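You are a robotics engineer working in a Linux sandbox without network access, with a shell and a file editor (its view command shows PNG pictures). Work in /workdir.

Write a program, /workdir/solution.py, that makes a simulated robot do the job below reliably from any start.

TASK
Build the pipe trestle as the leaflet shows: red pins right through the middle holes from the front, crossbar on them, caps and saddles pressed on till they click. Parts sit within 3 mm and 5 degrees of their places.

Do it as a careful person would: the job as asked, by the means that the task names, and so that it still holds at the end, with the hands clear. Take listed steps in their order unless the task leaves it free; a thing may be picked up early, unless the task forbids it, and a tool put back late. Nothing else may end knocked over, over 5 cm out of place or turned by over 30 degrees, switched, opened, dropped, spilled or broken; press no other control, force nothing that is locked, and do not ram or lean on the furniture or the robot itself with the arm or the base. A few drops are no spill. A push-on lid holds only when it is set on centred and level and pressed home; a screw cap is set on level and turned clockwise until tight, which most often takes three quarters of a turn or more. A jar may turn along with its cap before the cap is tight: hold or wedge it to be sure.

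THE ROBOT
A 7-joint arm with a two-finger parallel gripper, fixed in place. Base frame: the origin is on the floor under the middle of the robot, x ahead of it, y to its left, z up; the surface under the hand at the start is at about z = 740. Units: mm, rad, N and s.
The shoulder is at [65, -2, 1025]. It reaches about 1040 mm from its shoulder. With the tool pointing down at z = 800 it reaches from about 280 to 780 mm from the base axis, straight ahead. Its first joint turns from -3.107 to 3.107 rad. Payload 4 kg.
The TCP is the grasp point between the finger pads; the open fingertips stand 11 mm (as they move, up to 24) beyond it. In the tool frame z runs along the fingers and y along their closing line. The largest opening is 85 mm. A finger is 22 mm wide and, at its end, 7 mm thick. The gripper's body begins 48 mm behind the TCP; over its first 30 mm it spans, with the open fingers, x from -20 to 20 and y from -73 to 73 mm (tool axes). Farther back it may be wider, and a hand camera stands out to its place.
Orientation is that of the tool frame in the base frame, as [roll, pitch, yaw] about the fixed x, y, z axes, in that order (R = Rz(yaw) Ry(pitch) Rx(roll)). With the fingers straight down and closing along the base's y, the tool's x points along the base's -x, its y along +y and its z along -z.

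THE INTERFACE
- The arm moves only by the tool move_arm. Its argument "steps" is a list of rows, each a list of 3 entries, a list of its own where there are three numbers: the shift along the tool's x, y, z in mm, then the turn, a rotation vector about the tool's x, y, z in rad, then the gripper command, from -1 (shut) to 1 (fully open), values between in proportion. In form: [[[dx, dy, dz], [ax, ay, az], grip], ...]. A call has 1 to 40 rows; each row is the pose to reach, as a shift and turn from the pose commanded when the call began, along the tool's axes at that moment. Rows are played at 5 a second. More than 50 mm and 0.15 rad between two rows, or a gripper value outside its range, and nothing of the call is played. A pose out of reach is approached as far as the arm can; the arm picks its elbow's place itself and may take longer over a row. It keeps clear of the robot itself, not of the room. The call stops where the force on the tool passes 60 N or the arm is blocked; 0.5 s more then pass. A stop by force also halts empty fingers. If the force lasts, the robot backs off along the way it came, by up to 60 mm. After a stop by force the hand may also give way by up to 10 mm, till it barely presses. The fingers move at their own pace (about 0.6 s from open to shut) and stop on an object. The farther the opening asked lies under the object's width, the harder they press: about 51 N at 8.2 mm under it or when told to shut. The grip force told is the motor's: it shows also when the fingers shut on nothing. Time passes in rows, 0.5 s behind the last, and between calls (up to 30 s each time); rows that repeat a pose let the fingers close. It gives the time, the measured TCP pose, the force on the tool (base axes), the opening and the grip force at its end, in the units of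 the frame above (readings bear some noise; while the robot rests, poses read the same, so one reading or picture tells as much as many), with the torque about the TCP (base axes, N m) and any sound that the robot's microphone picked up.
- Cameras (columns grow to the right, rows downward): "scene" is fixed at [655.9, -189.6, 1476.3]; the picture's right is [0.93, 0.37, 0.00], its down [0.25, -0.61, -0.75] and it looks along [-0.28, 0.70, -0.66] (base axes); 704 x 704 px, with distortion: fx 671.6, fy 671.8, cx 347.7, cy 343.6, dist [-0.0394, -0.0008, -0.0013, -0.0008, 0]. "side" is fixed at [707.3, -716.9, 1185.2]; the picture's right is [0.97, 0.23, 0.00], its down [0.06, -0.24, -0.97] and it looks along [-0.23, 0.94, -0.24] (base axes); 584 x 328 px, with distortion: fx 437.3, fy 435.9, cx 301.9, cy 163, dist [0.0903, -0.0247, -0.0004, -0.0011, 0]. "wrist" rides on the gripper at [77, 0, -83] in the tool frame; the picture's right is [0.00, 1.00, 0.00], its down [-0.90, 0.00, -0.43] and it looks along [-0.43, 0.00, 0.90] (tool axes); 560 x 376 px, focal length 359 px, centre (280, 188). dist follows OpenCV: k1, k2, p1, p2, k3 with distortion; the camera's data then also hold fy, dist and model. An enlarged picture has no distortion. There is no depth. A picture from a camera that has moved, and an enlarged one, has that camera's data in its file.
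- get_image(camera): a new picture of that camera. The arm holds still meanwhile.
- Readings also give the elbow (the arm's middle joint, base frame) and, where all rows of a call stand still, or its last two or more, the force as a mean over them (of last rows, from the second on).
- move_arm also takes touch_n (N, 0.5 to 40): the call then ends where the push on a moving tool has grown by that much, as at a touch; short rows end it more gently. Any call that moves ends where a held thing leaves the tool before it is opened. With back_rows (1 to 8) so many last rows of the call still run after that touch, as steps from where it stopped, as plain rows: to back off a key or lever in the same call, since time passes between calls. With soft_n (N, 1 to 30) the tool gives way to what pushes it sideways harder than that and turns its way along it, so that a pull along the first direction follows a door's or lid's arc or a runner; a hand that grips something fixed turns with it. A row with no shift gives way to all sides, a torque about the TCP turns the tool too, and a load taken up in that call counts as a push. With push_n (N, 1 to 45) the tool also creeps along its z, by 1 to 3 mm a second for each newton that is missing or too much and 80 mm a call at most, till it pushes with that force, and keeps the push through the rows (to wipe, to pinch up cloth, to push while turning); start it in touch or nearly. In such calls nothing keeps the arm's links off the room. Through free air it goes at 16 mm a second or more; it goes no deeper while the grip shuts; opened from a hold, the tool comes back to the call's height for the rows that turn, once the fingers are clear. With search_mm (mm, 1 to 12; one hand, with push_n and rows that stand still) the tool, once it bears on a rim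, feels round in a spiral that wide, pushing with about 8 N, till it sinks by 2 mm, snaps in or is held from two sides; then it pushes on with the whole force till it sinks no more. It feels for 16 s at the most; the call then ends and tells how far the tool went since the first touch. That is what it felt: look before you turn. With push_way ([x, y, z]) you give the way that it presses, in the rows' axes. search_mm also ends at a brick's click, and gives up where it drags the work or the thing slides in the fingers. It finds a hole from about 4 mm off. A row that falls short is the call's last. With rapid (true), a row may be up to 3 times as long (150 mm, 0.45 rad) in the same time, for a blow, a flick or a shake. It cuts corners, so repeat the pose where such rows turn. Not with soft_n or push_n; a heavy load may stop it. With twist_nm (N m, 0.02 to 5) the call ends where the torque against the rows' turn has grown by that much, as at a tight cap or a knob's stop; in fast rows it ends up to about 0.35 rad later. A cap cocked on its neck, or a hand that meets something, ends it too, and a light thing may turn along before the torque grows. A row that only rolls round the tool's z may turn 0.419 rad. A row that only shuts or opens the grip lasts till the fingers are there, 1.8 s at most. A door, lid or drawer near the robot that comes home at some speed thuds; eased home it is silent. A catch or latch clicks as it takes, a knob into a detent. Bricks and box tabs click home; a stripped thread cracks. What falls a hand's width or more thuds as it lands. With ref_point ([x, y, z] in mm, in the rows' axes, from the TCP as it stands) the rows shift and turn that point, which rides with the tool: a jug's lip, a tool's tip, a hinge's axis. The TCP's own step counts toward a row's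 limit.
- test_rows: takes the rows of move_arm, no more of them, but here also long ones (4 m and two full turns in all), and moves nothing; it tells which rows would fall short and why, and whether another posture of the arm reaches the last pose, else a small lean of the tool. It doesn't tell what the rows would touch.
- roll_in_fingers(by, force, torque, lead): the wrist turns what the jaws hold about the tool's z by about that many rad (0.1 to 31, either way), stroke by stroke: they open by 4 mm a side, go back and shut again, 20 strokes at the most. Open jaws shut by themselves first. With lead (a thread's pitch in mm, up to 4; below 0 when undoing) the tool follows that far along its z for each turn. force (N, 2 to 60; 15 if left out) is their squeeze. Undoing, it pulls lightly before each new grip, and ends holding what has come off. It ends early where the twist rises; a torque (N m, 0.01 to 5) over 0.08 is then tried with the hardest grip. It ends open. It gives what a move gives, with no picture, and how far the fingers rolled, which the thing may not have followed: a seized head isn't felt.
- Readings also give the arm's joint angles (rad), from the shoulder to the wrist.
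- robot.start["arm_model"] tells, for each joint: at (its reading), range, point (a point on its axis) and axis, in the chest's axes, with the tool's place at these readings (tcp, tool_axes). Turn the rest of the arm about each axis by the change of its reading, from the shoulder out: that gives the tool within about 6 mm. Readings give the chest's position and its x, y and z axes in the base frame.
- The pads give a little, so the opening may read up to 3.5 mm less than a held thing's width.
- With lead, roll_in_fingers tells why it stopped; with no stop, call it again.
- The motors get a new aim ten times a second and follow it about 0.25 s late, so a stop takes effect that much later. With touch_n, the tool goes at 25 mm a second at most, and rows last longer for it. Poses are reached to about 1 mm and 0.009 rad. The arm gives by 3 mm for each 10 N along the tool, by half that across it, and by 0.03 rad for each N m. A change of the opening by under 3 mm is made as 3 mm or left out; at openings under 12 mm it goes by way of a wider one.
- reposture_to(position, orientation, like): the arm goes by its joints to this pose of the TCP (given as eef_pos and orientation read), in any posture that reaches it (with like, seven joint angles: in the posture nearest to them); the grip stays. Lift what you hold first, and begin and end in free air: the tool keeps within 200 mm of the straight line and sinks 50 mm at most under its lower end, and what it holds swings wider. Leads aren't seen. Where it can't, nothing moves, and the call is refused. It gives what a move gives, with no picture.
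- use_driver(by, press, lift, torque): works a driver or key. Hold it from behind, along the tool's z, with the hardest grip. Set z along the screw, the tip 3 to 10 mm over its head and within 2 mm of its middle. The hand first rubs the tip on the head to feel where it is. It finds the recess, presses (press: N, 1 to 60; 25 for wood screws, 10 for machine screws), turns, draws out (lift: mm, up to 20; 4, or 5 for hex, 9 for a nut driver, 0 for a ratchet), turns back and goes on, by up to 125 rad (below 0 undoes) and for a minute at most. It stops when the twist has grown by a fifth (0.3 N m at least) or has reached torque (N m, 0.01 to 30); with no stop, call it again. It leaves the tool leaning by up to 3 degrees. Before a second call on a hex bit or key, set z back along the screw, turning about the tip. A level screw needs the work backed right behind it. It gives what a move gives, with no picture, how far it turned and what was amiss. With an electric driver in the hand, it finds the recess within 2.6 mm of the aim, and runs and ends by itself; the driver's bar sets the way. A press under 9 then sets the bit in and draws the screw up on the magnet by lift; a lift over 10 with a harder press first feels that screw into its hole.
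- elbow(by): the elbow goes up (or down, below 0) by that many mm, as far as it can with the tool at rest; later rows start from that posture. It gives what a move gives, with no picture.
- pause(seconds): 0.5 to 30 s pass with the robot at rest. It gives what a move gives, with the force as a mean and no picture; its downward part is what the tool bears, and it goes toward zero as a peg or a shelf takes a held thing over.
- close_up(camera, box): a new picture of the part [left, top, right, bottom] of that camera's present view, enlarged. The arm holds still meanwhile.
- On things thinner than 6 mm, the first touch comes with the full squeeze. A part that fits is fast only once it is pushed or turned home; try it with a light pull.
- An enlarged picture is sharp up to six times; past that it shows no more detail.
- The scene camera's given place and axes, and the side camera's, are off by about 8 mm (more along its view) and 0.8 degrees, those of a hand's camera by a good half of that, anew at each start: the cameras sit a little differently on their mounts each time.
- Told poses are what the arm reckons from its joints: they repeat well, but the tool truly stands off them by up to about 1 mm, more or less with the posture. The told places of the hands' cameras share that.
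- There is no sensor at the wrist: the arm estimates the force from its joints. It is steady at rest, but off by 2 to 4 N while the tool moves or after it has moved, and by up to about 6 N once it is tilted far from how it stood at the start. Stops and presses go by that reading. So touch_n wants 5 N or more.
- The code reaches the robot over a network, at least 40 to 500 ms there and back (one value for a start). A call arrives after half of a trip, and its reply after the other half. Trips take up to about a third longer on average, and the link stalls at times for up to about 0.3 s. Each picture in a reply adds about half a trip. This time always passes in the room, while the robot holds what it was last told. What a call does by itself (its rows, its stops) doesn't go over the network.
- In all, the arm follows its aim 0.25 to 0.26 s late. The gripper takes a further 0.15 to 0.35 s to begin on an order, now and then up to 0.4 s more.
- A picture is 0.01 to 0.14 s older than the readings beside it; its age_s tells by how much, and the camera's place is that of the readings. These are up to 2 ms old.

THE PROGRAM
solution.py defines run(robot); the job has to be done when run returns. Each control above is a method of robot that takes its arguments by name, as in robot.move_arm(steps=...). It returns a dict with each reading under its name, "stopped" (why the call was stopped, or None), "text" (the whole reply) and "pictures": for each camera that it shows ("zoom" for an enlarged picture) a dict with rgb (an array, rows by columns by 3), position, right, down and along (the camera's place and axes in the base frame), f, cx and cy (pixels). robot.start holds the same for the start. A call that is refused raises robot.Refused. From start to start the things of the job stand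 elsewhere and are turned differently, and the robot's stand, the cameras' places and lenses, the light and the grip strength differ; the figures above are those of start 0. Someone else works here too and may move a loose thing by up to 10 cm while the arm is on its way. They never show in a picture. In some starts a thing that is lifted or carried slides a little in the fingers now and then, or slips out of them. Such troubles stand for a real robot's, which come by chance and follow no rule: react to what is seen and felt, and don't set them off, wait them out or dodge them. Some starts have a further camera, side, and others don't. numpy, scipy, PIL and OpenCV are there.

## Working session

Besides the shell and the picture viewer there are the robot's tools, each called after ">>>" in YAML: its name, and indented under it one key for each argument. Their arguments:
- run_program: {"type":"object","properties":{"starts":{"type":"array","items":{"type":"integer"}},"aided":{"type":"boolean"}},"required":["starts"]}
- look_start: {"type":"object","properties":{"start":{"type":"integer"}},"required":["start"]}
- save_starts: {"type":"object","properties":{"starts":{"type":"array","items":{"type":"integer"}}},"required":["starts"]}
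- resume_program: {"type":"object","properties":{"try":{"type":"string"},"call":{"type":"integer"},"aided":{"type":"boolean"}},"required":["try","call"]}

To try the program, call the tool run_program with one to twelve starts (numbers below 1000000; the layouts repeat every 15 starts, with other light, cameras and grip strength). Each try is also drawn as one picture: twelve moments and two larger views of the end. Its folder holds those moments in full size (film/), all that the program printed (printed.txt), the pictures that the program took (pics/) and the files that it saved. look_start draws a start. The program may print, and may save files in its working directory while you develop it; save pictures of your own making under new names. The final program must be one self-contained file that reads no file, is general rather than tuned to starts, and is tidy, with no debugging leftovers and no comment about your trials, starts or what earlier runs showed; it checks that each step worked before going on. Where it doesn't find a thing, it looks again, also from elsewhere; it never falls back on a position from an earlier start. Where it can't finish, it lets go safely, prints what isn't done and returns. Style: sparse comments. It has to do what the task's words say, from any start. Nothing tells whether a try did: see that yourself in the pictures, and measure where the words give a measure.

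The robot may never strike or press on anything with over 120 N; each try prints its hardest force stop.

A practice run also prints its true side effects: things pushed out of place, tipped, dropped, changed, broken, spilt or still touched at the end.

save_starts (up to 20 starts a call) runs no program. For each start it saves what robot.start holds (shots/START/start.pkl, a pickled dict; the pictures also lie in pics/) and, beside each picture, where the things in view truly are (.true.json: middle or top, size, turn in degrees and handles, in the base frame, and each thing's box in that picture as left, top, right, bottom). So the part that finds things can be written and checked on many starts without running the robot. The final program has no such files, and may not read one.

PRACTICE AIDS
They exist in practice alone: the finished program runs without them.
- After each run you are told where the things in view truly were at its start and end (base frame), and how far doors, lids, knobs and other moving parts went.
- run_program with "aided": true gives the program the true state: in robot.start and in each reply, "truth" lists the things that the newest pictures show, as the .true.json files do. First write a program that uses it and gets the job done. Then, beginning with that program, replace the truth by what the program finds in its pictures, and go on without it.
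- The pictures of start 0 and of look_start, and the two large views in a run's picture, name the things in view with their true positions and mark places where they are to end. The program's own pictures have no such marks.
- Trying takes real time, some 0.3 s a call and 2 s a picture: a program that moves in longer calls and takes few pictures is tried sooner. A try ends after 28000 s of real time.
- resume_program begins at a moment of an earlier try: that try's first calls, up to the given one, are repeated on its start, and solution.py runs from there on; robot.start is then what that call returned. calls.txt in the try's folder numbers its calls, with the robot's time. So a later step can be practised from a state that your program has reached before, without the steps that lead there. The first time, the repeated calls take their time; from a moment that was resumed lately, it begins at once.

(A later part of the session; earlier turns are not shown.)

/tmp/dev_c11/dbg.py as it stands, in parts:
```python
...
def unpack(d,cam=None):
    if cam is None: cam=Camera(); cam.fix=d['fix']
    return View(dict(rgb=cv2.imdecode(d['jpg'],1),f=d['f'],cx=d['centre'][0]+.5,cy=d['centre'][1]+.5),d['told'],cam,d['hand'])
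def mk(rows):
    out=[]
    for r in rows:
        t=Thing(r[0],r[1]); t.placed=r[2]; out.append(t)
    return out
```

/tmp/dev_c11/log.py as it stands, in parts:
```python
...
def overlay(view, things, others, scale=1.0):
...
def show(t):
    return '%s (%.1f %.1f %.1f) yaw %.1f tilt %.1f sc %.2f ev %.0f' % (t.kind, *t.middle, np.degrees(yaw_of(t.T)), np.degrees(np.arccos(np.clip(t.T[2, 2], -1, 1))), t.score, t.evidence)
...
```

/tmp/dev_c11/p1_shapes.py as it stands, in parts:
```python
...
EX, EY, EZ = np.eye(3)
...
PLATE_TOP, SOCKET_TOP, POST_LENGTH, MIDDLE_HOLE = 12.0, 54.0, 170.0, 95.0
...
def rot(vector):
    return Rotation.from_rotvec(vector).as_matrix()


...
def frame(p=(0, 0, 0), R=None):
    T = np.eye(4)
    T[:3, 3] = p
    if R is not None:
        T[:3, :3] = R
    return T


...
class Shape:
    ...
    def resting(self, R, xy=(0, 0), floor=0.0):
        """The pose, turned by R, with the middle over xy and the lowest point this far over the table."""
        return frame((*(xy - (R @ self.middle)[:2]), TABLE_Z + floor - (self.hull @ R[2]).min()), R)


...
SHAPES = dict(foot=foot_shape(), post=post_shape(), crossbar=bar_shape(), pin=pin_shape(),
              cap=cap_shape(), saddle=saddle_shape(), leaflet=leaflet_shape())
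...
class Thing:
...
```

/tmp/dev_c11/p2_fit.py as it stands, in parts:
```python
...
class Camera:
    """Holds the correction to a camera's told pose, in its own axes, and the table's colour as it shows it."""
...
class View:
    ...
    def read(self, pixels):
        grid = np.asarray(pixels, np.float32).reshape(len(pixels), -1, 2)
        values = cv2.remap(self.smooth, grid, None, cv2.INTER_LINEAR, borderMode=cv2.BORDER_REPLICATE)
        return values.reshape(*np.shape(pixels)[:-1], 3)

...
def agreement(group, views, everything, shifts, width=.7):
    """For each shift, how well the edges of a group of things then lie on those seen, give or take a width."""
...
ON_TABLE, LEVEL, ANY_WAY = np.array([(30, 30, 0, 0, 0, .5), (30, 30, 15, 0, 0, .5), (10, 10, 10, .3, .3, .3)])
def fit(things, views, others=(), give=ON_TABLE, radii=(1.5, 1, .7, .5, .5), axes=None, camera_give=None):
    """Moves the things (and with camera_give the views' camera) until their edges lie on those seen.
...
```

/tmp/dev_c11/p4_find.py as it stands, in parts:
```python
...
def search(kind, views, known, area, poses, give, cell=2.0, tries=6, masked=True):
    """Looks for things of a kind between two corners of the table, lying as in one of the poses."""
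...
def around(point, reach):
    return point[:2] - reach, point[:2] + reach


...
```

View /workdir/tmp/a.png

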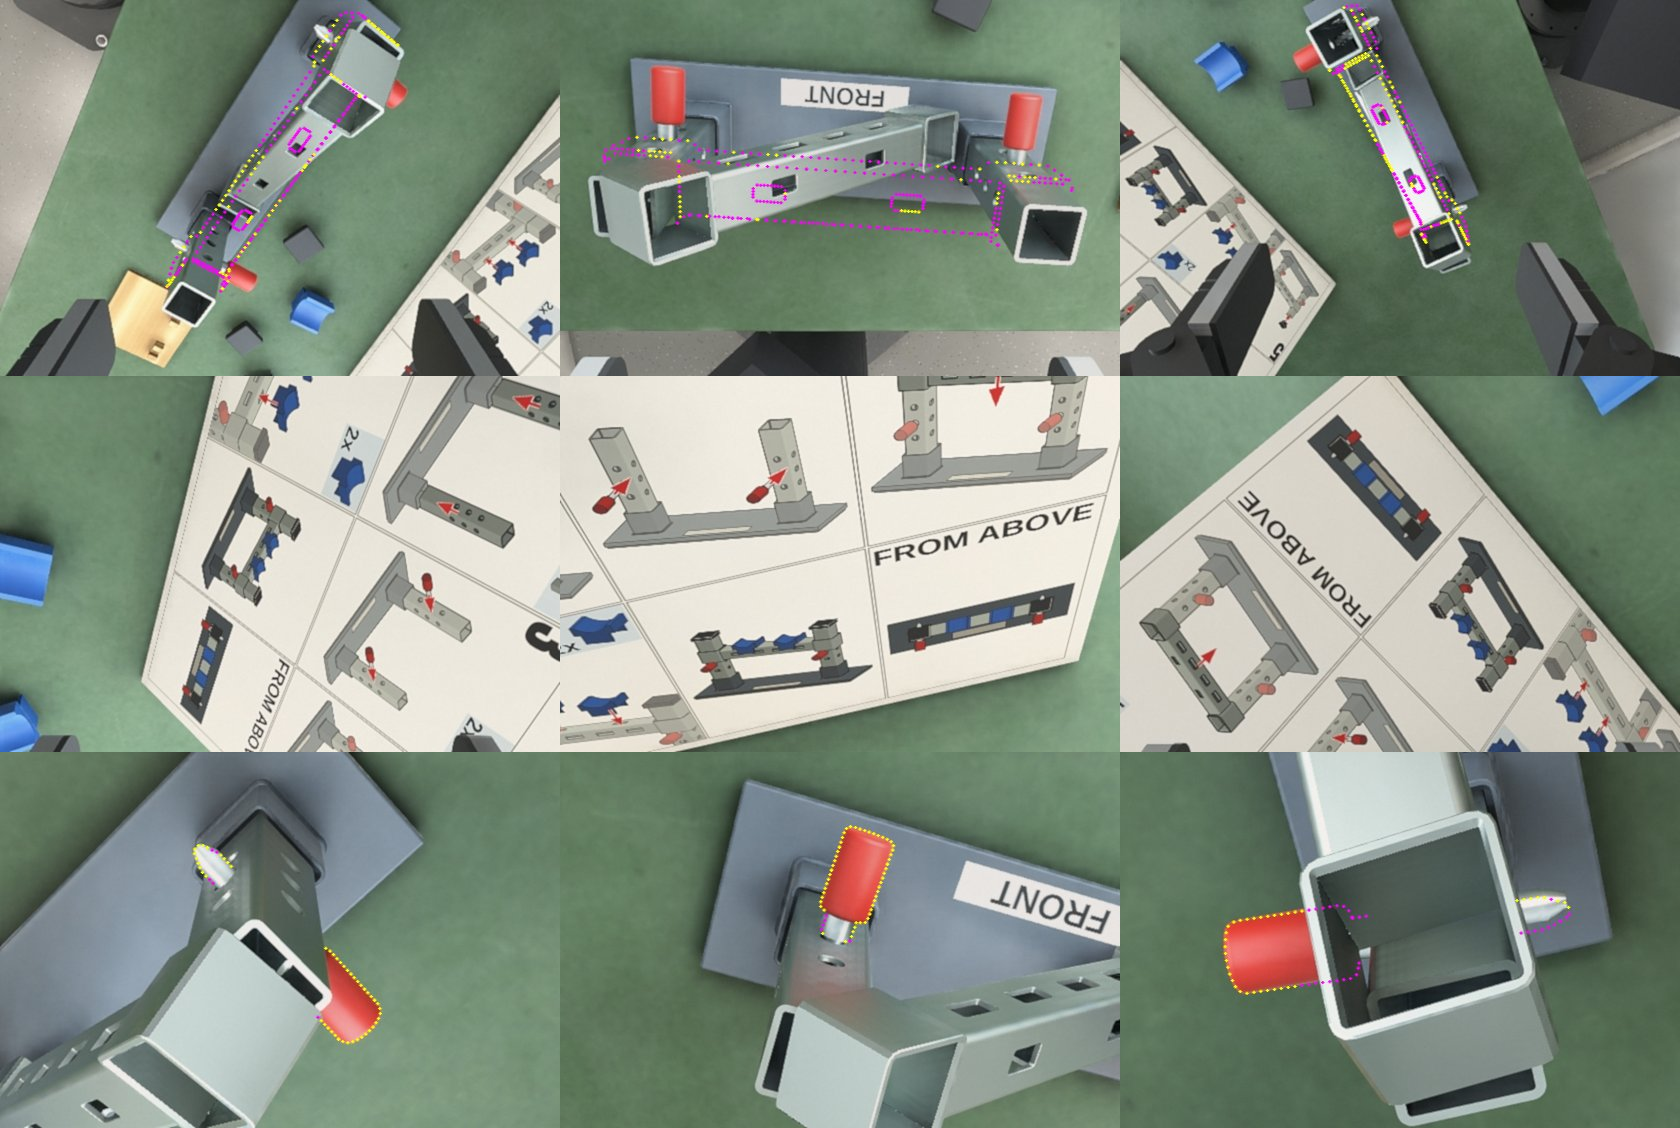

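```bash
cd /workdir && cat dev/p4_find.py | sed -n 1,200p; python3 - <<'EOF'
import glob,re,collections,os
tot=collections.Counter(); n=0
for d in sorted(glob.glob('/workdir/runs/0*_start*')):
    num=int(d.split('/')[-1][:3])
    if num<20 or not os.path.exists(d+'/log.txt'): continue
    log=open(d+'/log.txt').read()
    pr=open(d+'/printed.txt').read()
    if 'DROP' in log: continue
    n+=1
    s=re.findall(r'the (\w+) slipped',pr)
    tot.update(s)
    if 'is built' not in pr: print(d.split('/')[-1], s, [l for l in pr.splitlines() if 'Stopped' in l][:1])
print(n,tot)
EOF
```

```text
# ---------------------------------------------------------------- finding things

LIKELY, SURE, CERTAIN = .45, .65, .72
SMALL = ("cap", "saddle", "pin")
PLUMB = (frame(), span(1, 1, (0, 200)))
FROM_ABOVE = View(dict(rgb=np.zeros((600, 600, 3)), f=1000.0, cx=300, cy=300),
                  frame((0, 0, TABLE_Z + 1400)) @ DOWN, Camera(), [])


class Layers:
    """The edges of several views, laid on level planes over a patch of the table and averaged."""

    def __init__(self, views, known, low, high, cell, border):
        self.cell, self.pad = cell, int(border / cell) + 2
        self.low = np.asarray(low, float)
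        self.size = tuple(int(n) for n in (np.asarray(high) - self.low) / cell + 1)
        middle = np.r_[(self.low + high) / 2, TABLE_Z]
        self.views = [(view, cv2.GaussianBlur(view.rgb, (0, 0), max(.6, .55 * cell * view.scale(middle))),
                       view.free_of(known)) for view in views]
        self.fields = {}

    def field(self, z, colour):
        z = round(z / 4) * 4
        if (z, *colour) not in self.fields:
            size = tuple(n + 2 * self.pad for n in self.size)
            plane = np.array([[self.cell, 0, 0], [0, self.cell, 0], [0, 0, z], [0, 0, 1.0]])
            plane[:2, 2] = self.low - self.pad * self.cell
            total = np.zeros((3, *size[::-1]), np.float32)
            for view, rgb, free in self.views:
                K = np.array([[view.f, 0, view.centre[0], 0], [0, view.f, view.centre[1], 0], [0, 0, 1, 0]])
                H = K @ inverse(view.T) @ plane
                valid = cv2.warpPerspective(free, H, size, flags=cv2.WARP_INVERSE_MAP | cv2.INTER_NEAREST)
                x, y, w, h = cv2.boundingRect(valid)
                if w * h < 9:
                    continue
                image = rgb @ np.float32(colour) if any(colour) else rgb
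                image = cv2.warpPerspective(image, H @ [[1, 0, x], [0, 1, y], [0, 0, 1]], (w, h),
                                            flags=cv2.WARP_INVERSE_MAP | cv2.INTER_LINEAR,
                                            borderMode=cv2.BORDER_REPLICATE)
                gx, gy = (cv2.Sobel(image, -1, *d, scale=1 / 8) for d in ((1, 0), (0, 1)))
                if any(colour):
                    a, b, weight = gx, gy, cv2.magnitude(gx, gy) + 4
                else:
                    xx, yy, xy = (cv2.transform(p, np.ones((1, 3))) for p in (gx * gx, gy * gy, gx * gy))
                    a, b, weight = xx - yy, 2 * xy, xx + yy + 30
                total[:, y:y + h, x:x + w] += np.stack([a / weight, b / weight, np.ones_like(a)]) * valid[y:y + h, x:x + w]
            self.fields[(z, *colour)] = total[:2] / (total[2] + .4)
        return self.fields[(z, *colour)]

    def match(self, points, angles, colours):
        """How well edges at these places, with normals at these angles, are met at each shift."""
        w, h = self.size
        total = np.zeros((h, w), np.float32)
        for (x, y, z), angle, colour in zip(points, angles, colours):
            i, j = round(y / self.cell) + self.pad, round(x / self.cell) + self.pad
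            a, b = self.field(z, colour)[:, i:i + h, j:j + w]
            angle = angle if any(colour) else 2 * angle
            cv2.scaleAdd(a, np.cos(angle), total, total)
            cv2.scaleAdd(b, np.sin(angle), total, total)
        return total / len(points)

    def peaks(self, kind, T, count):
        """The best places for the thing, lying as in T and turned any way, as pairs of merit and pose."""
        thing = Thing(kind, T)
        X, normal, colours = edge_samples(thing, FROM_ABOVE, [])
        pick = np.unique(np.linspace(0, len(X) - 1, 70).astype(int))
        X, angles = X[pick], np.arctan2(-normal[pick, 1], normal[pick, 0])
        colours = [tuple(pair.reshape(2, 3)[k % 3 // 2]) for k, pair in enumerate(colours[pick])]
        circuit = 2 * np.pi / (thing.shape.symmetry if abs(T[2, 2]) > .999 else 1)
        turns = max(4, int(circuit * np.linalg.norm(X[:, :2], axis=1).max() / (2.2 * self.cell)))
        best, best_yaw = np.full((2, *self.size[::-1]), -1, np.float32)
        for yaw in np.arange(turns) * circuit / turns:
            merit = self.match(carry(turn(EZ, yaw), X), angles + yaw, colours)
            best_yaw[merit > best] = yaw
            np.maximum(best, merit, out=best)
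        found = []
        for _ in range(count):
            i, j = np.unravel_index(best.argmax(), best.shape)
            found.append((best[i, j], flat(*self.low + self.cell * np.array([j, i]), 0, best_yaw[i, j]) @ T))
            cv2.circle(best, (int(j), int(i)), int(16 / self.cell), -1, -1)
        return found


def as_laid_out(kind):
    shape = SHAPES[kind]
    return [shape.resting(shape.rests[0], floor=PIN_REST if kind == "pin" else 0)]


def as_fallen(kind, floors=(0, PLATE_TOP)):
    shape = SHAPES[kind]
    return [shape.resting(R, floor=floor) for R in shape.rests for floor in floors]


def as_leaning(kind, floors=(0, PLATE_TOP)):
    shape, poses = SHAPES[kind], []
    for R, axis, floor in itertools.product(shape.rests, (0, 1), floors):
        extent = np.ptp(shape.hull @ R.T, axis=0)
        step = min(16 / extent[1 - axis], .45)
        if extent[2] < 100:
            for angle in np.arange(step, .7, step):
                poses += [shape.resting(rot(np.eye(3)[axis] * a) @ R, floor=floor) for a in (angle, -angle)]
    return poses


def views_of(point, views, most=5):
    showing = [view for view in views if view.inside(view.pixels(point))]
    return sorted(showing, key=lambda view: -view.scale(point))[:most]


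def reversed_poses(thing):
    """Poses that show nearly the same outline as the thing's own."""
    if thing.kind == "pin":
        return [frame(thing.body, rot(EZ * np.pi) @ thing.T[:3, :3])]
    middle, over, quarter = thing.shape.middle, turn(EX, np.pi), turn(EZ, np.pi / 2)
    turns = dict(foot=[turn(EZ, np.pi)], crossbar=[turn(EX, k * np.pi / 2) for k in (1, 2, 3)],
                 saddle=[over, quarter, quarter @ over], post=[over], cap=[over]).get(thing.kind, [])
    return [thing.T @ frame(middle) @ R @ frame(-middle) for R in turns]


def shows_mark(thing, views):
    """How plainly a pin's shaft or the crossbar's top slots show where this pose has them, from 0.3 to 1."""
    points, steps = carry(thing.T, thing.shape.mark[0]), []
    aside = thing.T[:3, 0] * thing.shape.mark[1]
    for view in views:
        if unit(view.T[:3, 3] - thing.middle) @ thing.T[:3, 2] > .18:
            uv = view.pixels(np.stack([points - aside, points, points + aside]))
            steps += list(np.linalg.norm(np.diff(view.read(uv), axis=0), axis=2).min(0)[view.inside(uv).all(0)])
    return np.interp(np.median(steps) if thing.kind == "pin" else np.mean(steps), (4, 14), (.3, 1)) if len(steps) > 4 else .7


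def coloured(kind, view, pixels):
    """Which of the pixels have the colour of this kind of part; bare metal may have any."""
    rgb, table = view.read(pixels), view.camera.table
    r, g, b = np.moveaxis(rgb, -1, 0) / (rgb.max(-1) + 20)
    glare = rgb.max(-1) > 240
    if kind == "cap":
        greyer = 2 * g - r - b < .4 * table @ (-1, 2, -1) / (table.max() + 20)
        return greyer & (np.ptp([r, g, b], axis=0) < .3) & (rgb[..., 1] < 1.6 * table[1])
    if kind == "saddle":
        return (b > r + .27) & (b > g + .13) & (g > r) | glare & (g > r + .15) & (b > g - .02)
    if kind == "pin":
        return (r > g + .18) & (g < b + .14) | glare & (r > g + .1) & (g < b + .06)
    return np.ones_like(glare)


def shows_colour(thing, views, known):
    (low, high), solids, shown = thing.shape.boxes[0], [s for other in known for s in other.solids()], []
    points = carry(thing.T, low + (high - low) * np.array(list(itertools.product((.2, .4, .6, .8), repeat=3))))
    for view in views:
        uv = view.pixels(points)
        free = view.inside(uv) & ~hidden(points, view.T[:3, 3], solids + view.hand)
        shown += list(coloured(thing.kind, view, uv[None])[0][free])
    return sum(shown) >= len(shown) / 2


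def masks_of(known, spared):
    """The solids that blot out the picture, less the lowest one of some kinds: a part may lie on or against that."""
    return [s for thing in known for s in thing.solids()[thing.kind in spared:]]


def blotches(kind, views, known, area, count, cell=3.0):
    """Points where the views agree that something has the colour of a small part, each with its merit."""
    points = np.dstack(np.meshgrid(*(np.arange(*ends, cell) for ends in np.transpose(area)), TABLE_Z + 14))
    right, shown = np.zeros((2, *points.shape[:2]), np.float32)
    for view in views:
        uv = view.pixels(points)
        free = cv2.remap(view.free_of(masks_of(known, () if kind == "cap" else ("foot",))), np.float32(uv), None, cv2.INTER_NEAREST)
        right += free * coloured(kind, view, uv)
        shown += free
    share = (right / (shown + .5)) ** 2
    merit = cv2.GaussianBlur(share, (0, 0), (5 if kind == "pin" else 8) / cell) - 1.3 * cv2.GaussianBlur(share, (0, 0), 35 / cell)
    found = []
    while len(found) < count and merit.max() > .2:
        i, j = np.unravel_index(merit.argmax(), merit.shape)
        log("blotch", kind, points[i, j], float(merit.max()))  #dbg
        found.append((merit.max(), points[i, j]))
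        cv2.circle(merit, (int(j), int(i)), int(35 / cell), -1, -1)
    return found


def floor_under(point, known):
    """How far over the table the highest piece of the trestle beneath the point ends."""
    solids = [s for t in known if t.placed or t.kind == "foot" for s in t.solids()]
    tops = [carry(T, corners(box))[:, 2].max() for T, box in solids if hidden(point[None], point - 500 * EZ, [(T, box)])[0]]
    return max([top - TABLE_Z for top in tops if top < point[2] + 8], default=0.0)


def at_rest(thing, floor):
    """The nearest pose in which the thing would lie firmly at this height."""
    shape, R = thing.shape, thing.T[:3, :3]
    up = max((R @ S[:3, :3] @ rest[2] for rest in shape.rests for S in shape.turns), key=lambda up: up[2])
    return shape.resting(rot(unit(np.cross(up, EZ)) * np.arccos(min(up[2], 1))) @ R, thing.middle[:2], floor)


def settle(kind, T, views, known, give):
    """The thing that this rough pose leads to. It is taken to lean or hover only if that fits clearly better."""
    def fitted(T, give):
        thing = Thing(kind, T)
021_start110 [] []
021_start170 [] []
022_start113 ['crossbar', 'crossbar', 'crossbar', 'crossbar'] ['Stopped: the crossbar could not be fitted. Not done: crossbar, left cap, right cap, left saddle, right saddle']
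023_start113 ['post', 'post', 'cap'] ['Stopped: the right cap could not be fitted. Not done: right cap, left saddle, right saddle']
025_start307 [] ['Stopped: the left post could not be fitted. Not done: left post, right post, left pin, right pin, crossbar, left cap, right cap, left saddle, right saddle']
026_start307 ['cap'] ['Stopped: the left cap could not be fitted. Not done: left cap, right cap, left saddle, right saddle']
028_start308 [] ['Stopped: the left post could not be fitted. Not done: left post, right post, left pin, right pin, crossbar, left cap, right cap, left saddle, right saddle']
029_start308 [] ['Stopped: posts only. Not done: left pin, right pin, crossbar, left cap, right cap, left saddle, right saddle']
029_start316 [] ['Stopped: posts only. Not done: left pin, right pin, crossbar, left cap, right cap, left saddle, right saddle']
029_start317 [] ['Stopped: posts only. Not done: left pin, right pin, crossbar, left cap, right cap, left saddle, right saddle']
029_start318 [] ['Stopped: posts only. Not done: left pin, right pin, crossbar, left cap, right cap, left saddle, right saddle']
030_start143 ['pin'] ['Stopped: the right pin could not be fitted. Not done: right pin, crossbar, left cap, right cap, left saddle, right saddle']
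031_start143 ['saddle'] ['Stopped: the right saddle could not be fitted. Not done: right saddle']
032_start163 [] ['Stopped: the left pin could not be fitted. Not done: left pin, right pin, crossbar, left cap, right cap, left saddle, right saddle']
034_start171 [] ['Stopped: the right pin could not be fitted. Not done: right pin, crossbar, left cap, right cap, left saddle, right saddle']
034_start178 ['post', 'post', 'post', 'post'] ['Stopped: the left post could not be fitted. Not done: left post, right post, left pin, right pin, crossbar, left cap, right cap, left saddle, right saddle']
80 Counter({'post': 13, 'crossbar': 12, 'cap': 10, 'pin': 7, 'saddle': 3})
```

```bash
cd /workdir && python3 - <<'EOF'
import glob,re,collections,os
for d in sorted(glob.glob('/workdir/runs/0*_start*')):
    num=int(d.split('/')[-1][:3])
    if num<22 or not os.path.exists(d+'/log.txt'): continue
    L=open(d+'/log.txt').read().splitlines()
    for i,l in enumerate(L):
        if 'left the tool' in l or ('!! trouble' in l and 'slipped' in l and not any('left the tool' in x or 'DROP' in x for x in L[i-8:i])):
            if any('DROP' in x for x in L[max(0,i-4):i]): continue
            m=re.search(r'mv t=(\d+) (\d+) \[(.*?)\]',l) or re.search(r'mv t=(\d+) (\d+) \[(.*?)\]',L[i-3])
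            k=next((re.search(r'the (\w+) slipped',x)[1] for x in L[i:i+8] if 'slipped' in x),'?')
            st=next((re.search(r'-> (\w+ \(.*?\) yaw \S+ tilt \S+ sc \S+|None)',x)[1] for x in L[i:i+400] if 'study#' in x or 0),'')
            nxt=next((x for x in L[i+5:i+600] if ' plan ' in x),'')[:60]
            print(d.split('/')[-1],l.split()[0],k,m and m[3],'|',st,'|',nxt)
EOF
```

```text
022_start113 [140] crossbar 278.6 389.8 978.  | crossbar (268.4 348.0 758.5) yaw 19.2 tilt 90.0 sc 0.81 | [160] plan crossbar cost 228.01 rests 216 direct False w 30 
022_start113 [278] crossbar 318.7 488.4 825.2 | crossbar (279.5 485.4 758.0) yaw -105.6 tilt 180.0 sc 0.73 | [298] plan crossbar cost 440.47 rests 216 direct False w 30 
022_start113 [450] crossbar 276.2 504.9 848.7 | crossbar (273.1 513.2 758.5) yaw 67.5 tilt 90.0 sc 0.77 | [468] plan crossbar cost 227.57 rests 216 direct False w 30 
022_start113 [510] crossbar 137.4 520.  852.3 |  | 
022_start119 [212] cap  542.7 -205.5  908.1 | cap (616.6 -195.2 750.5) yaw 159.2 tilt 180.0 sc 0.79 | [231] plan right cap cost 449.76 rests 144 direct False w 25
023_start113 [51] post 343.6 309.3 978.4 | post (400.7 450.8 755.0) yaw 141.8 tilt 90.0 sc 0.97 | [68] plan left post cost 373.10 rests 144 direct False w 30 
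023_start113 [136] post 341.  330.6 977.5 | None | [177] plan left post cost 7.06 rests 0 direct True w 30 [  0
023_start113 [309] cap 504.1 217.8 977.2 | None | [409] plan left cap cost 11.80 rests 0 direct True w 34 [ 0.
023_start120 [178] crossbar 372.  601.9 798.8 | saddle (360.0 480.2 755.5) yaw 147.5 tilt 0.0 sc 0.96 | [190] plan crossbar cost 6.62 rests 0 direct True w 30 [ 0. 
023_start120 [287] saddle 375.9 475.5 822.4 | saddle (286.1 504.8 755.5) yaw -20.4 tilt 180.0 sc 0.94 | [305] plan left saddle cost 495.61 rests 96 direct False w 3
023_start126 [127] pin 568.9 166.5 804.2 | None | [139] plan right pin cost 119.34 rests 0 direct True w 18 [ 
023_start126 [190] crossbar 283.4 439.4 798.2 | None | [255] plan crossbar cost 8.93 rests 0 direct True w 30 [ 0. 
024_start127 [82] post 603.8 223.8 977.7 | pin (540.6 361.0 749.0) yaw -53.1 tilt 0.0 sc 0.87 | [92] plan right post cost 7.13 rests 0 direct True w 30 [  0
024_start127 [176] pin  581.9  103.6 1064.6 | pin (562.9 112.2 761.0) yaw 103.4 tilt 0.0 sc 0.86 | [194] plan left pin cost inf rests 12 direct True w 18 [ 0. 
024_start127 [411] saddle  657.9 -228.1  821.5 | saddle (576.6 -366.8 755.5) yaw 22.4 tilt 180.0 sc 1.00 | [429] plan right saddle cost 446.24 rests 96 direct False w 
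024_start131 [73] post 314.  591.3 949.9 | post (359.0 577.1 755.0) yaw 64.1 tilt 90.0 sc 0.96 | [89] plan right post cost 275.32 rests 144 direct False w 30
024_start131 [132] post 490.7 404.8 973.3 | None | [185] plan right post cost 6.07 rests 0 direct True w 30 [  
024_start136 [73] post 264.4 636.3 977.8 | pin (345.4 363.6 749.0) yaw 22.6 tilt 0.0 sc 0.79 | [84] plan right post cost 40.54 rests 0 direct True w 30 [  
024_start136 [146] pin 374.6 308.6 822.9 | pin (345.4 363.6 749.0) yaw 22.6 tilt 0.0 sc 0.79 | [165] plan right pin cost 97.19 rests 0 direct True w 18 [ 0
024_start136 [176] pin 348.6 367.3 824.  | pin (333.1 401.4 749.0) yaw 35.7 tilt 0.0 sc 0.82 | [244] plan right pin cost 100.22 rests 0 direct True w 18 [ 
025_start300 [219] crossbar 363.4 432.3 877.2 | crossbar (367.3 405.4 758.0) yaw 61.2 tilt 180.0 sc 0.66 | [237] plan crossbar cost 473.10 rests 216 direct False w 30 
025_start300 [248] crossbar 382.2 432.2 869.2 | crossbar (375.6 418.7 758.0) yaw -118.9 tilt 180.0 sc 0.69 | [267] plan crossbar cost 450.21 rests 216 direct False w 30 
025_start300 [426] cap 273.6 396.  827.3 | cap (341.7 474.5 754.5) yaw 128.2 tilt 64.5 sc 0.85 | [445] plan left cap cost 224.27 rests 144 direct False w 34 
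025_start301 [180] pin 400.  208.4 803.2 | pin (254.9 341.5 749.0) yaw 49.3 tilt 0.0 sc 0.82 | [191] plan left pin cost 108.69 rests 0 direct True w 18 [ 0
025_start301 [258] pin 428.5 156.  803.9 | pin (316.8 368.0 749.0) yaw -36.7 tilt 0.0 sc 0.81 | [270] plan right pin cost 94.71 rests 0 direct True w 18 [ 0
025_start301 [281] pin 410.5 245.2 823.1 | pin (316.8 368.0 749.0) yaw -36.7 tilt 0.0 sc 0.81 | [331] plan right pin cost 94.76 rests 0 direct True w 18 [ 0
025_start302 [455] saddle 425.6 361.3 823.3 |  | [468] plan right saddle cost 11.95 rests 0 direct True w 37 
025_start304 [51] post 477.2 302.1 929.8 | post (517.9 351.1 765.5) yaw 126.5 tilt 95.2 sc 0.68 | [71] plan left post cost 376.46 rests 144 direct False w 30 
025_start304 [81] post 534.8 363.9 806.8 | post (517.7 349.9 764.4) yaw 126.5 tilt 95.2 sc 0.68 | [98] plan left post cost 376.35 rests 144 direct False w 30 
025_start304 [150] post 672.9  -7.9 826.6 | post (662.0 -64.8 755.0) yaw -82.2 tilt 90.0 sc 0.89 | [170] plan left post cost 371.20 rests 144 direct False w 30
025_start304 [321] pin 418.1 191.9 973.  | pin (563.7 298.7 845.3) yaw 135.5 tilt 15.9 sc 0.14 | [376] plan left pin cost 49.86 rests 0 direct True w 18 [ 0.
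025_start306 [471] saddle 575.6 439.  822.4 | saddle (662.1 406.8 755.5) yaw -19.6 tilt 180.0 sc 0.91 | [487] plan right saddle cost 629.61 rests 96 direct False w 
026_start124 [248] cap 597.6 200.6 977.1 | cap (566.8 197.7 754.7) yaw 147.1 tilt 64.1 sc 0.87 | [267] plan left cap cost inf rests 144 direct True w 34 [ 0.
026_start307 [168] cap 475.3   5.9 976.8 | cap (322.9 118.9 750.5) yaw 56.5 tilt 180.0 sc 0.97 | 
028_start313 [248] crossbar  47.5 601.  798.1 | saddle (445.9 366.1 758.4) yaw -110.9 tilt 90.0 sc 0.77 | [259] plan crossbar cost 8.26 rests 0 direct True w 30 [ 0. 
030_start142 [226] cap 630.6 -68.2 823.6 | cap (562.0 -96.9 750.5) yaw -85.8 tilt 180.0 sc 0.83 | [245] plan right cap cost 537.64 rests 144 direct False w 25
030_start142 [256] cap  494.5 -110.   847.5 |  | [267] plan right cap cost 83.27 rests 0 direct True w 34 [ 0
030_start143 [129] pin 552.7 208.2 863.4 | None | [240] plan right pin cost inf rests 12 direct True w 18 [ 0.
030_start148 [54] post 371.9 384.4 948.9 |  | [66] plan left post cost 6.04 rests 0 direct True w 30 [  0.
030_start148 [188] crossbar 141.1 507.3 808.1 |  | [209] plan crossbar cost 9.02 rests 0 direct True w 30 [ 0. 
030_start148 [218] crossbar 146.2 511.6 809.  |  | [238] plan crossbar cost 8.95 rests 0 direct True w 30 [ 0. 
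030_start148 [272] cap 487.6 313.2 808.9 |  | [284] plan left cap cost 25.59 rests 0 direct True w 34 [ 0.
031_start143 [220] saddle 687.2 265.5 958.6 | saddle (776.9 298.8 755.5) yaw -129.9 tilt 180.0 sc 0.77 | [236] plan left saddle cost 500.82 rests 96 direct False w 3
032_start157 [74] post 504.8 296.1 936.1 |  | [86] plan right post cost 6.75 rests 0 direct True w 30 [  0
032_start158 [120] pin 492.3   2.9 813.1 |  | [132] plan right pin cost 43.57 rests 0 direct True w 18 [ 0
032_start158 [170] crossbar 228.1 413.1 809.  |  | [185] plan crossbar cost 6.76 rests 0 direct True w 30 [ 0. 
032_start159 [121] pin 459.9 193.5 961.  | pin (443.5 232.5 753.6) yaw -166.3 tilt 16.1 sc 0.81 | [140] plan right pin cost 66.79 rests 0 direct True w 18 [ 0
034_start169 [181] cap  530.1  234.4 1002.6 | saddle (630.1 -90.5 754.1) yaw -9.2 tilt 0.7 sc 0.93 | [193] plan left cap cost 9.25 rests 0 direct True w 34 [ 0. 
034_start169 [228] cap 390.4 414.8 996.5 | saddle (630.1 -90.5 754.1) yaw -9.2 tilt 0.7 sc 0.93 | [239] plan right cap cost 35.97 rests 0 direct True w 34 [ 0
034_start173 [75] post  514.6  312.  1004.1 | post (513.8 467.4 755.0) yaw -178.8 tilt 90.0 sc 0.82 | [93] plan right post cost 329.11 rests 144 direct False w 30
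034_start173 [213] crossbar 229.4 413.4 808.2 |  | [229] plan crossbar cost 6.75 rests 0 direct True w 30 [ 0. 
034_start173 [263] cap  505.1  216.9 1001.8 |  | [275] plan left cap cost 14.10 rests 0 direct True w 34 [ 0.
034_start176 [154] crossbar 317.1 257.  823.4 |  | [171] plan crossbar cost 6.12 rests 0 direct True w 30 [ 0. 
034_start176 [181] crossbar 378.9 314.4 823.3 |  | [198] plan crossbar cost 6.13 rests 0 direct True w 30 [ 0. 
034_start178 [49] post 404.2 282.4 948.2 | post (510.3 282.5 755.0) yaw 50.3 tilt 90.0 sc 0.84 | [68] plan left post cost inf rests 48 direct True w 30 [  0.
034_start178 [78] post 369.2 324.  913.6 | post (367.4 311.1 767.0) yaw 82.4 tilt 90.0 sc 0.81 | [95] plan left post cost inf rests 48 direct True w 30 [  0.
034_start178 [377] post 184.3 679.2 809.1 | post (180.6 661.1 755.0) yaw 170.2 tilt 90.0 sc 0.93 | [395] plan left post cost inf rests 48 direct True w 30 [  0
034_start178 [536] post 183.5 680.2 809.1 | post (179.6 659.8 755.0) yaw 168.2 tilt 90.0 sc 0.94 | [554] plan left post cost inf rests 48 direct True w 30 [  0
035_start126 [170] post  93.  631.7 809.7 | post (61.5 630.5 753.3) yaw 90.7 tilt 89.9 sc 0.84 | [187] plan left post cost 262.67 rests 136 direct False w 30
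035_start126 [342] crossbar 348.8 445.4 980.2 | crossbar (264.7 319.9 755.2) yaw 177.3 tilt 92.7 sc 0.80 | [365] plan crossbar cost 286.32 rests 108 direct False w 30 
035_start126 [432] crossbar 104.2 660.  823.7 | crossbar (88.5 617.7 758.0) yaw 176.9 tilt 180.0 sc 0.71 | [454] plan crossbar cost 655.57 rests 72 direct False w 30 [
035_start126 [543] crossbar 193.1 576.8 824.2 | saddle (720.7 150.0 755.5) yaw -77.3 tilt 0.0 sc 0.97 | [560] plan crossbar cost 7.67 rests 0 direct True w 30 [ 0. 
035_start126 [576] crossbar 347.9 445.1 980.8 | saddle (720.7 150.0 755.5) yaw -77.3 tilt 0.0 sc 0.97 | [594] plan crossbar cost 10.00 rests 0 direct True w 30 [ 0.
035_start126 [759] saddle 576.4 441.5 821.8 | saddle (627.7 395.4 755.5) yaw 61.1 tilt 180.0 sc 0.96 | [777] plan right saddle cost 499.93 rests 96 direct False w 
035_start126 [844] saddle 367.8 336.9 959.5 | saddle (362.1 535.5 880.1) yaw 130.9 tilt 15.0 sc 0.18 | 
035_start178 [69] post 312.2 638.  936.3 | crossbar (362.4 305.4 876.2) yaw 131.3 tilt 4.3 sc 0.34 | [80] plan right post cost 22.55 rests 0 direct True w 30 [  
035_start178 [760] crossbar 200.8 473.1 823.1 | pin (447.7 245.5 843.1) yaw 129.0 tilt 23.9 sc 0.91 | [878] plan left pin cost 114.02 rests 0 direct True w 18 [ 0
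035_start178 [1107] crossbar 251.2 279.8 981.7 | crossbar (361.1 303.7 868.6) yaw 131.2 tilt 3.1 sc 0.30 | 
```

```bash
cd /workdir && sed -n 200,294p dev/p4_find.py
```

```text
        thing = Thing(kind, T)
        fit([thing], near, known, give, (4, 2.5, 1.5, 1, .7, .5))
        return thing

    near = views_of(carry(T, SHAPES[kind].middle), views)
    options = [fitted(T, give)]
    if options[0].score > .33:
        options += [fitted(T, give) for T in reversed_poses(options[0])]
    if give is ANY_WAY:
        for thing in [option for option in options if option.score > .4]:
            if kind == "pin":
                thing.T = thing.T @ turn(EY, np.arctan2(thing.T[2, 0], thing.T[2, 2]))
            floor, height = floor_under(thing.middle, known), carry(thing.T, thing.shape.hull)[:, 2].min() - TABLE_Z
            thing.evidence *= max(.75 - .012 * max(height - floor, -4 * height, 0), .1)
            options.append(fitted(at_rest(thing, floor), ON_TABLE))
    for thing in options if SHAPES[kind].mark else ():
        thing.evidence *= shows_mark(thing, near)
    return max(options, key=lambda t: t.evidence * t.score)


def distinct(things, known):
    """The likely ones among the things, the best first and none in another's place."""
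    kept = []
    for thing in sorted(things, key=lambda t: -t.evidence):
        taken = [s for other in [*known, *kept] for s in other.solids()]
        if thing.score > LIKELY and clearance([frame()], thing.solids(), taken)[0] > -4:
            kept.append(thing)
    return kept


def search(kind, views, known, area, poses, give, cell=2.0, tries=6, masked=True):
    """Looks for things of a kind between two corners of the table, lying as in one of the poses."""
    layers = Layers(views, masks_of(known, ("foot", "leaflet")) if masked else [], *area, cell, 1.2 * SHAPES[kind].radius + 10)
    peaks = [peak for T in poses for peak in layers.peaks(kind, T, max(2, tries // len(poses)))]
    peaks.sort(key=lambda peak: -peak[0])
    things = [settle(kind, T, views, known, give) for _, T in peaks[:tries]]
    log_search(kind, peaks, things)  #dbg
    return distinct([t for t in things if shows_colour(t, views_of(t.middle, views), known)], known)


def search_at(kind, views, known, point, tries=8):
    """Tries all the ways in which a small part may lie with its body at about this point."""
    near = [t for t in known if clearance([frame(point)], [PLUMB], t.solids(), 120)[0] < 120]
    shifts, ranked, shape = 2.5 * level_shifts(3), [], SHAPES[kind]
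    floors = {floor_under(point + (x, y, 0), near) for x in (-15, 15) for y in (-15, 15)}
    for T, yaw in itertools.product(as_fallen(kind, floors) + as_leaning(kind, floors), np.arange(0, 2 * np.pi, 9 / shape.radius)):
        thing = Thing(kind, turn(EZ, yaw) @ T)
        thing.T = shifted(thing.T, (point - thing.body) * (1, 1, 0))
        merit = agreement([thing], views, near, shifts, 2.0)
        ranked.append((merit.max(), shifted(thing.T, shifts[merit.argmax()])))
    ranked.sort(key=lambda pair: -pair[0])
    return [settle(kind, T, views, known, ANY_WAY) for _, T in ranked[:tries]]


def around(point, reach):
    return point[:2] - reach, point[:2] + reach


TABLE_AREA = np.array([(-50, -650), (1050, 1000)])
GRID = np.array([(x, y, TABLE_Z) for x in range(*TABLE_AREA[:, 0], 10) for y in range(*TABLE_AREA[:, 1], 10)])


def table_colour(views, foot):
    angles = np.linspace(0, 2 * np.pi, 60)
    ring = carry(foot.T, np.c_[190 * np.cos(angles), 100 * np.sin(angles), 0 * angles])
    return np.median(np.vstack([v.read(v.pixels(ring)[None])[0][v.inside(v.pixels(ring))] for v in views]), axis=0)


def bare_table(views):
    """Which points of the grid show the table's own hue in one of the views."""
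    def hue(rgb):
        return (rgb - rgb.mean(-1, keepdims=True)) / (rgb.sum(-1, keepdims=True) + 20)

    bare = np.zeros(len(GRID), bool)
    for view in views:
        own = hue(view.camera.table)
        mask = np.linalg.norm(hue(cv2.GaussianBlur(view.rgb, (0, 0), 1.5)) - own, axis=-1) < .6 * np.linalg.norm(own)
        mask = cv2.morphologyEx(np.uint8(mask), cv2.MORPH_OPEN, np.ones((5, 5), np.uint8))
        uv = view.pixels(GRID)
        shown = view.inside(uv)
        bare[shown] |= mask[uv[shown, 1].astype(int), uv[shown, 0].astype(int)] > 0
    return bare


def walls(bare):
    """Upright slabs along those edges of the table, as far as it was seen, that face away from the robot."""
    hull = cv2.approxPolyDP(cv2.convexHull(np.float32(GRID[bare, :2])), 15, True)[:, 0]
    slabs = []
    for a, b in zip(hull, np.roll(hull, -1, 0)):
        out = unit((b - a)[::-1] * (1, -1))
        out *= np.sign(out @ (a - hull.mean(0)))
        if out @ a > 300:
            slabs.append((flat(*(a + b) / 2, 0, np.arctan2(out[1], out[0])),
                          span((0, 300), np.linalg.norm(b - a) + 1000, (0, 2000))))
    return slabs
```

```bash
cd /workdir && cat dev/dbg.py; ls runs/035_start178/scan*.pkl | head -30 | tr '\n' ' '; python3 tools/mont.py tmp/a.png 1 1400 runs/035_start178/study23.jpg runs/035_start178/study7.jpg runs/035_start178/study18.jpg; grep -n "study#23 " runs/035_start178/log.txt | cut -c1-200
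```

```text
import sys,pickle,glob,time,os
sys.path.insert(0,'/workdir/tools'); from mont import mont
for f in sorted(glob.glob('/workdir/dev/p[0-9]_*.py')): exec(compile(''.join(l if '#dbg' not in l else '\n' for l in open(f)),f,'exec'))
np.set_printoptions(precision=2,suppress=True,linewidth=170)
_s=open('/workdir/dev/log.py').read()
exec(_s[_s.index('KIND ='):_s.index('def log(')]); exec(_s[_s.index('def overlay'):_s.index('def log_fit')])
_s=open('/workdir/dev/aided.py').read(); exec(_s[:_s.index('def _survey')])
def scene_view(pic,cam=None):
    return View(pic,frame(pic['position'],np.c_[pic['right'],pic['down'],pic['along']]),cam or Camera(),[])
def unpack(d,cam=None):
    if cam is None: cam=Camera(); cam.fix=d['fix']
    return View(dict(rgb=cv2.imdecode(d['jpg'],1),f=d['f'],cx=d['centre'][0]+.5,cy=d['centre'][1]+.5),d['told'],cam,d['hand'])
def mk(rows):
    out=[]
    for r in rows:
        t=Thing(r[0],r[1]); t.placed=r[2]; out.append(t)
    return out
runs/035_start178/scan1.pkl runs/035_start178/scan10.pkl runs/035_start178/scan11.pkl runs/035_start178/scan12.pkl runs/035_start178/scan13.pkl runs/035_start178/scan14.pkl runs/035_start178/scan15.pkl runs/035_start178/scan16.pkl runs/035_start178/scan17.pkl runs/035_start178/scan18.pkl runs/035_start178/scan19.pkl runs/035_start178/scan2.pkl runs/035_start178/scan20.pkl runs/035_start178/scan21.pkl runs/035_start178/scan22.pkl runs/035_start178/scan23.pkl runs/035_start178/scan24.pkl runs/035_start178/scan25.pkl runs/035_start178/scan26.pkl runs/035_start178/scan27.pkl runs/035_start178/scan28.pkl runs/035_start178/scan29.pkl runs/035_start178/scan3.pkl runs/035_start178/scan30.pkl runs/035_start178/scan31.pkl runs/035_start178/scan32.pkl runs/035_start178/scan33.pkl runs/035_start178/scan34.pkl runs/035_start178/scan35.pkl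 runs/035_start178/scan4.pkl 1515:[1128] study#23 crossbar [362. 303. 852.] -> crossbar (361.1 303.7 868.6) yaw 131.2 tilt 3.1 sc 0.30 ev -137 true [132. 199. 755.] [237.0, 37.0, 36.0]
```

View /workdir/tmp/a.png

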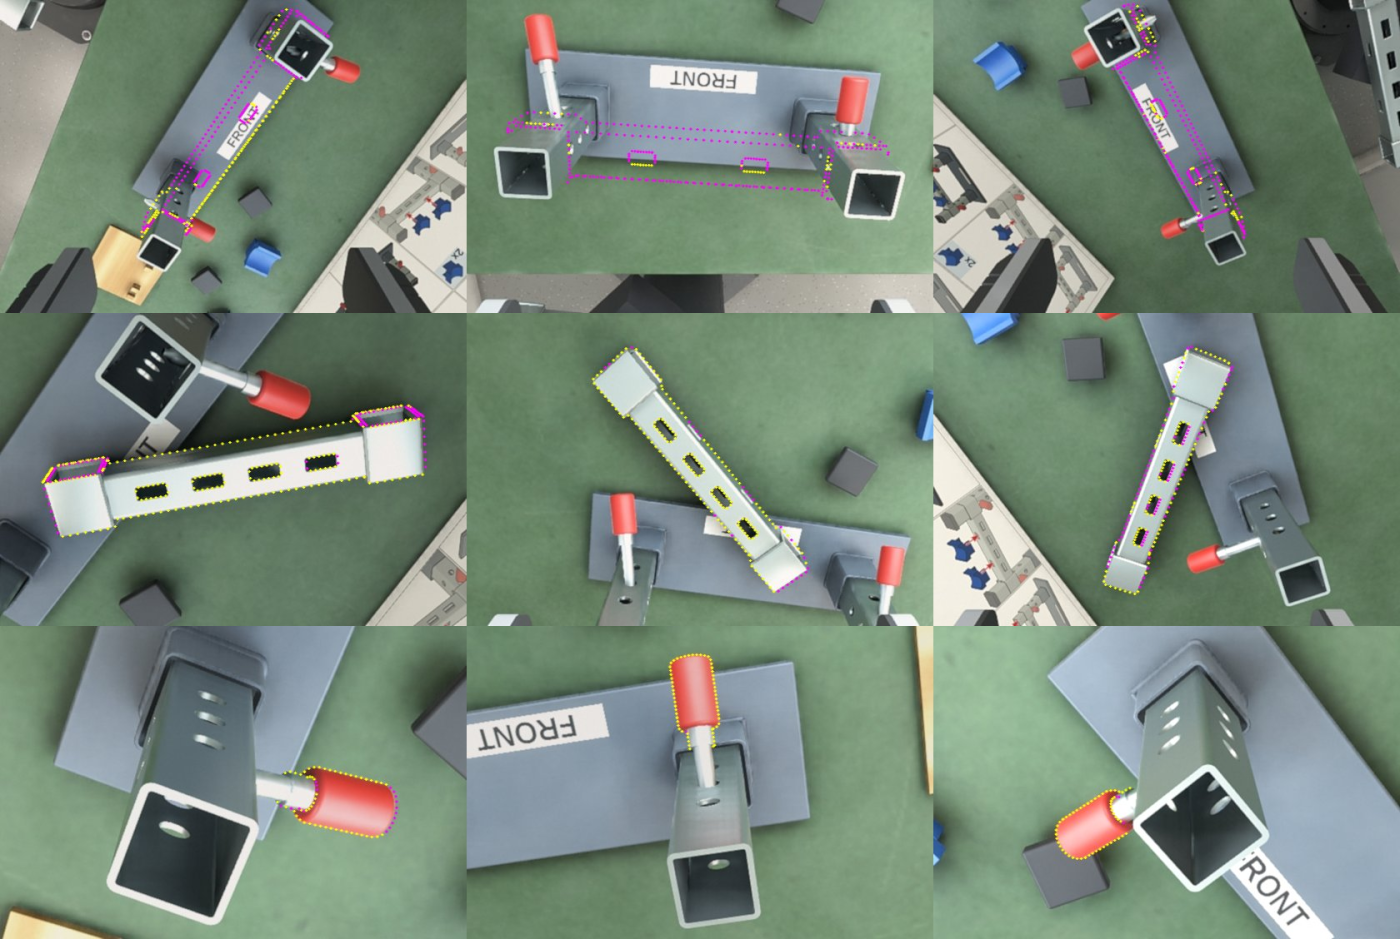

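```bash
cd /workdir && cat > tmp/c11a.py <<'EOF'
exec(open('/workdir/dev/dbg.py').read())
def lean2(kind, floors=(0, PLATE_TOP), top=.7):
    shape, poses = SHAPES[kind], []
    for R, axis, floor in itertools.product(shape.rests, (0, 1), floors):
        extent = np.ptp(shape.hull @ R.T, axis=0)
        step = min(16 / extent[1 - axis], .45)
        if extent[2] < 100:
            for angle in np.arange(step, top, step):
                poses += [shape.resting(rot(np.eye(3)[axis] * a) @ R, floor=floor) for a in (angle, -angle)]
    return poses
for name in ('scan2','scan3','study1'):
    d=pickle.load(open(f'/workdir/runs/035_start178/{name}.pkl','rb'))
    cam=Camera(); cam.fix=d['fix']; cam.table=d['table']
    views=[unpack(v,cam) for v in d['views']]; things=mk(d['things'])
    for masked in (True,False):
        P=lean2('crossbar',top=1.0)
        t=time.time(); f=search('crossbar',views,things,around(things[0].middle,130),P,ANY_WAY,tries=14,masked=masked)
        print(name,len(views),len(P),masked,[show(x) for x in f],time.time()-t)
EOF
python3 tmp/c11a.py
```

```text
scan2 4 192 True [] 34.327237367630005
scan2 4 192 False [] 35.72348117828369
scan3 4 192 True [] 36.0751166343689
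scan3 4 192 False [] 34.43519711494446
study1 3 192 True [] 39.20935320854187
study1 3 192 False [] 38.675867557525635
```

```bash
cd /workdir && cat > tmp/c11b.py <<'EOF'
exec(open('/workdir/dev/dbg.py').read())
d=pickle.load(open(f'/workdir/runs/035_start178/study1.pkl','rb'))
cam=Camera(); cam.fix=d['fix']; cam.table=d['table']
views=[unpack(v,cam) for v in d['views']]; things=mk(d['things'])
sh=SHAPES['crossbar']; R=[]
t=time.time()
for yaw in np.radians(np.arange(110,150,4)):
  for pitch in np.arange(.5,1.0,.07):
    for roll in np.radians(np.arange(0,360,20)):
        T=frame((357,320,850),rot(EZ*yaw)@rot(-EY*pitch)@rot(EX*roll))@frame(-sh.middle)
        R.append((agreement([Thing('crossbar',T)],views,things,np.zeros((1,3)),2.0)[0],yaw,pitch,roll,T))
print(len(R),time.time()-t)
R.sort(key=lambda r:-r[0])
best=[]
for r in R[:10]:
    th=Thing('crossbar',r[4]); fit([th],views,things,ANY_WAY,(8,6,4,2.5,1.5,1,.7,.5)); print(np.round(r[:4],2),show(th), np.degrees(np.arcsin(th.T[2,0])), th.T[2,:3]); best.append(th)
b=max(best,key=lambda t:t.evidence)
cv2.imwrite('/workdir/tmp/a.png',np.hstack([overlay(v,[b],things) for v in views]))
EOF
python3 tmp/c11b.py
```

```text
1440 11.144767045974731
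[0.71 2.34 0.78 0.  ] crossbar (356.6 320.2 849.2) yaw 135.2 tilt 46.3 sc 0.82 ev 461 46.33630208673887 [0.72 0.   0.69]
[0.66 2.34 0.85 0.  ] crossbar (356.6 320.2 849.2) yaw 135.2 tilt 46.3 sc 0.82 ev 458 46.3352382511987 [0.72 0.   0.69]
[0.66 2.34 0.78 3.14] crossbar (356.6 320.1 849.2) yaw 135.1 tilt 133.7 sc 0.78 ev 290 46.343490305770686 [ 0.72 -0.   -0.69]
[0.65 2.41 0.78 0.  ] crossbar (356.6 320.2 849.2) yaw 135.2 tilt 46.3 sc 0.82 ev 458 46.33329670833759 [0.72 0.   0.69]
[0.61 2.41 0.85 0.  ] crossbar (356.6 320.2 849.2) yaw 135.2 tilt 46.3 sc 0.82 ev 459 46.334274342969074 [0.72 0.   0.69]
[0.59 2.34 0.71 0.  ] crossbar (356.6 320.2 849.2) yaw 135.2 tilt 46.3 sc 0.82 ev 458 46.33449800059005 [0.72 0.   0.69]
[0.59 2.34 0.85 3.14] crossbar (356.6 320.1 849.2) yaw 135.1 tilt 133.7 sc 0.78 ev 291 46.3432006197354 [ 0.72 -0.   -0.69]
[0.58 2.41 0.78 3.14] crossbar (356.6 320.1 849.2) yaw 135.1 tilt 133.7 sc 0.78 ev 291 46.341907411597894 [ 0.72 -0.   -0.69]
[0.56 2.41 0.71 0.  ] crossbar (356.6 320.2 849.2) yaw 135.2 tilt 46.3 sc 0.82 ev 459 46.33291779017903 [0.72 0.   0.69]
[0.55 2.27 0.78 2.79] crossbar (356.5 320.1 847.1) yaw 132.1 tilt 133.9 sc 0.50 ev 43 45.55435933269943 [ 0.71  0.1  -0.69]
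```

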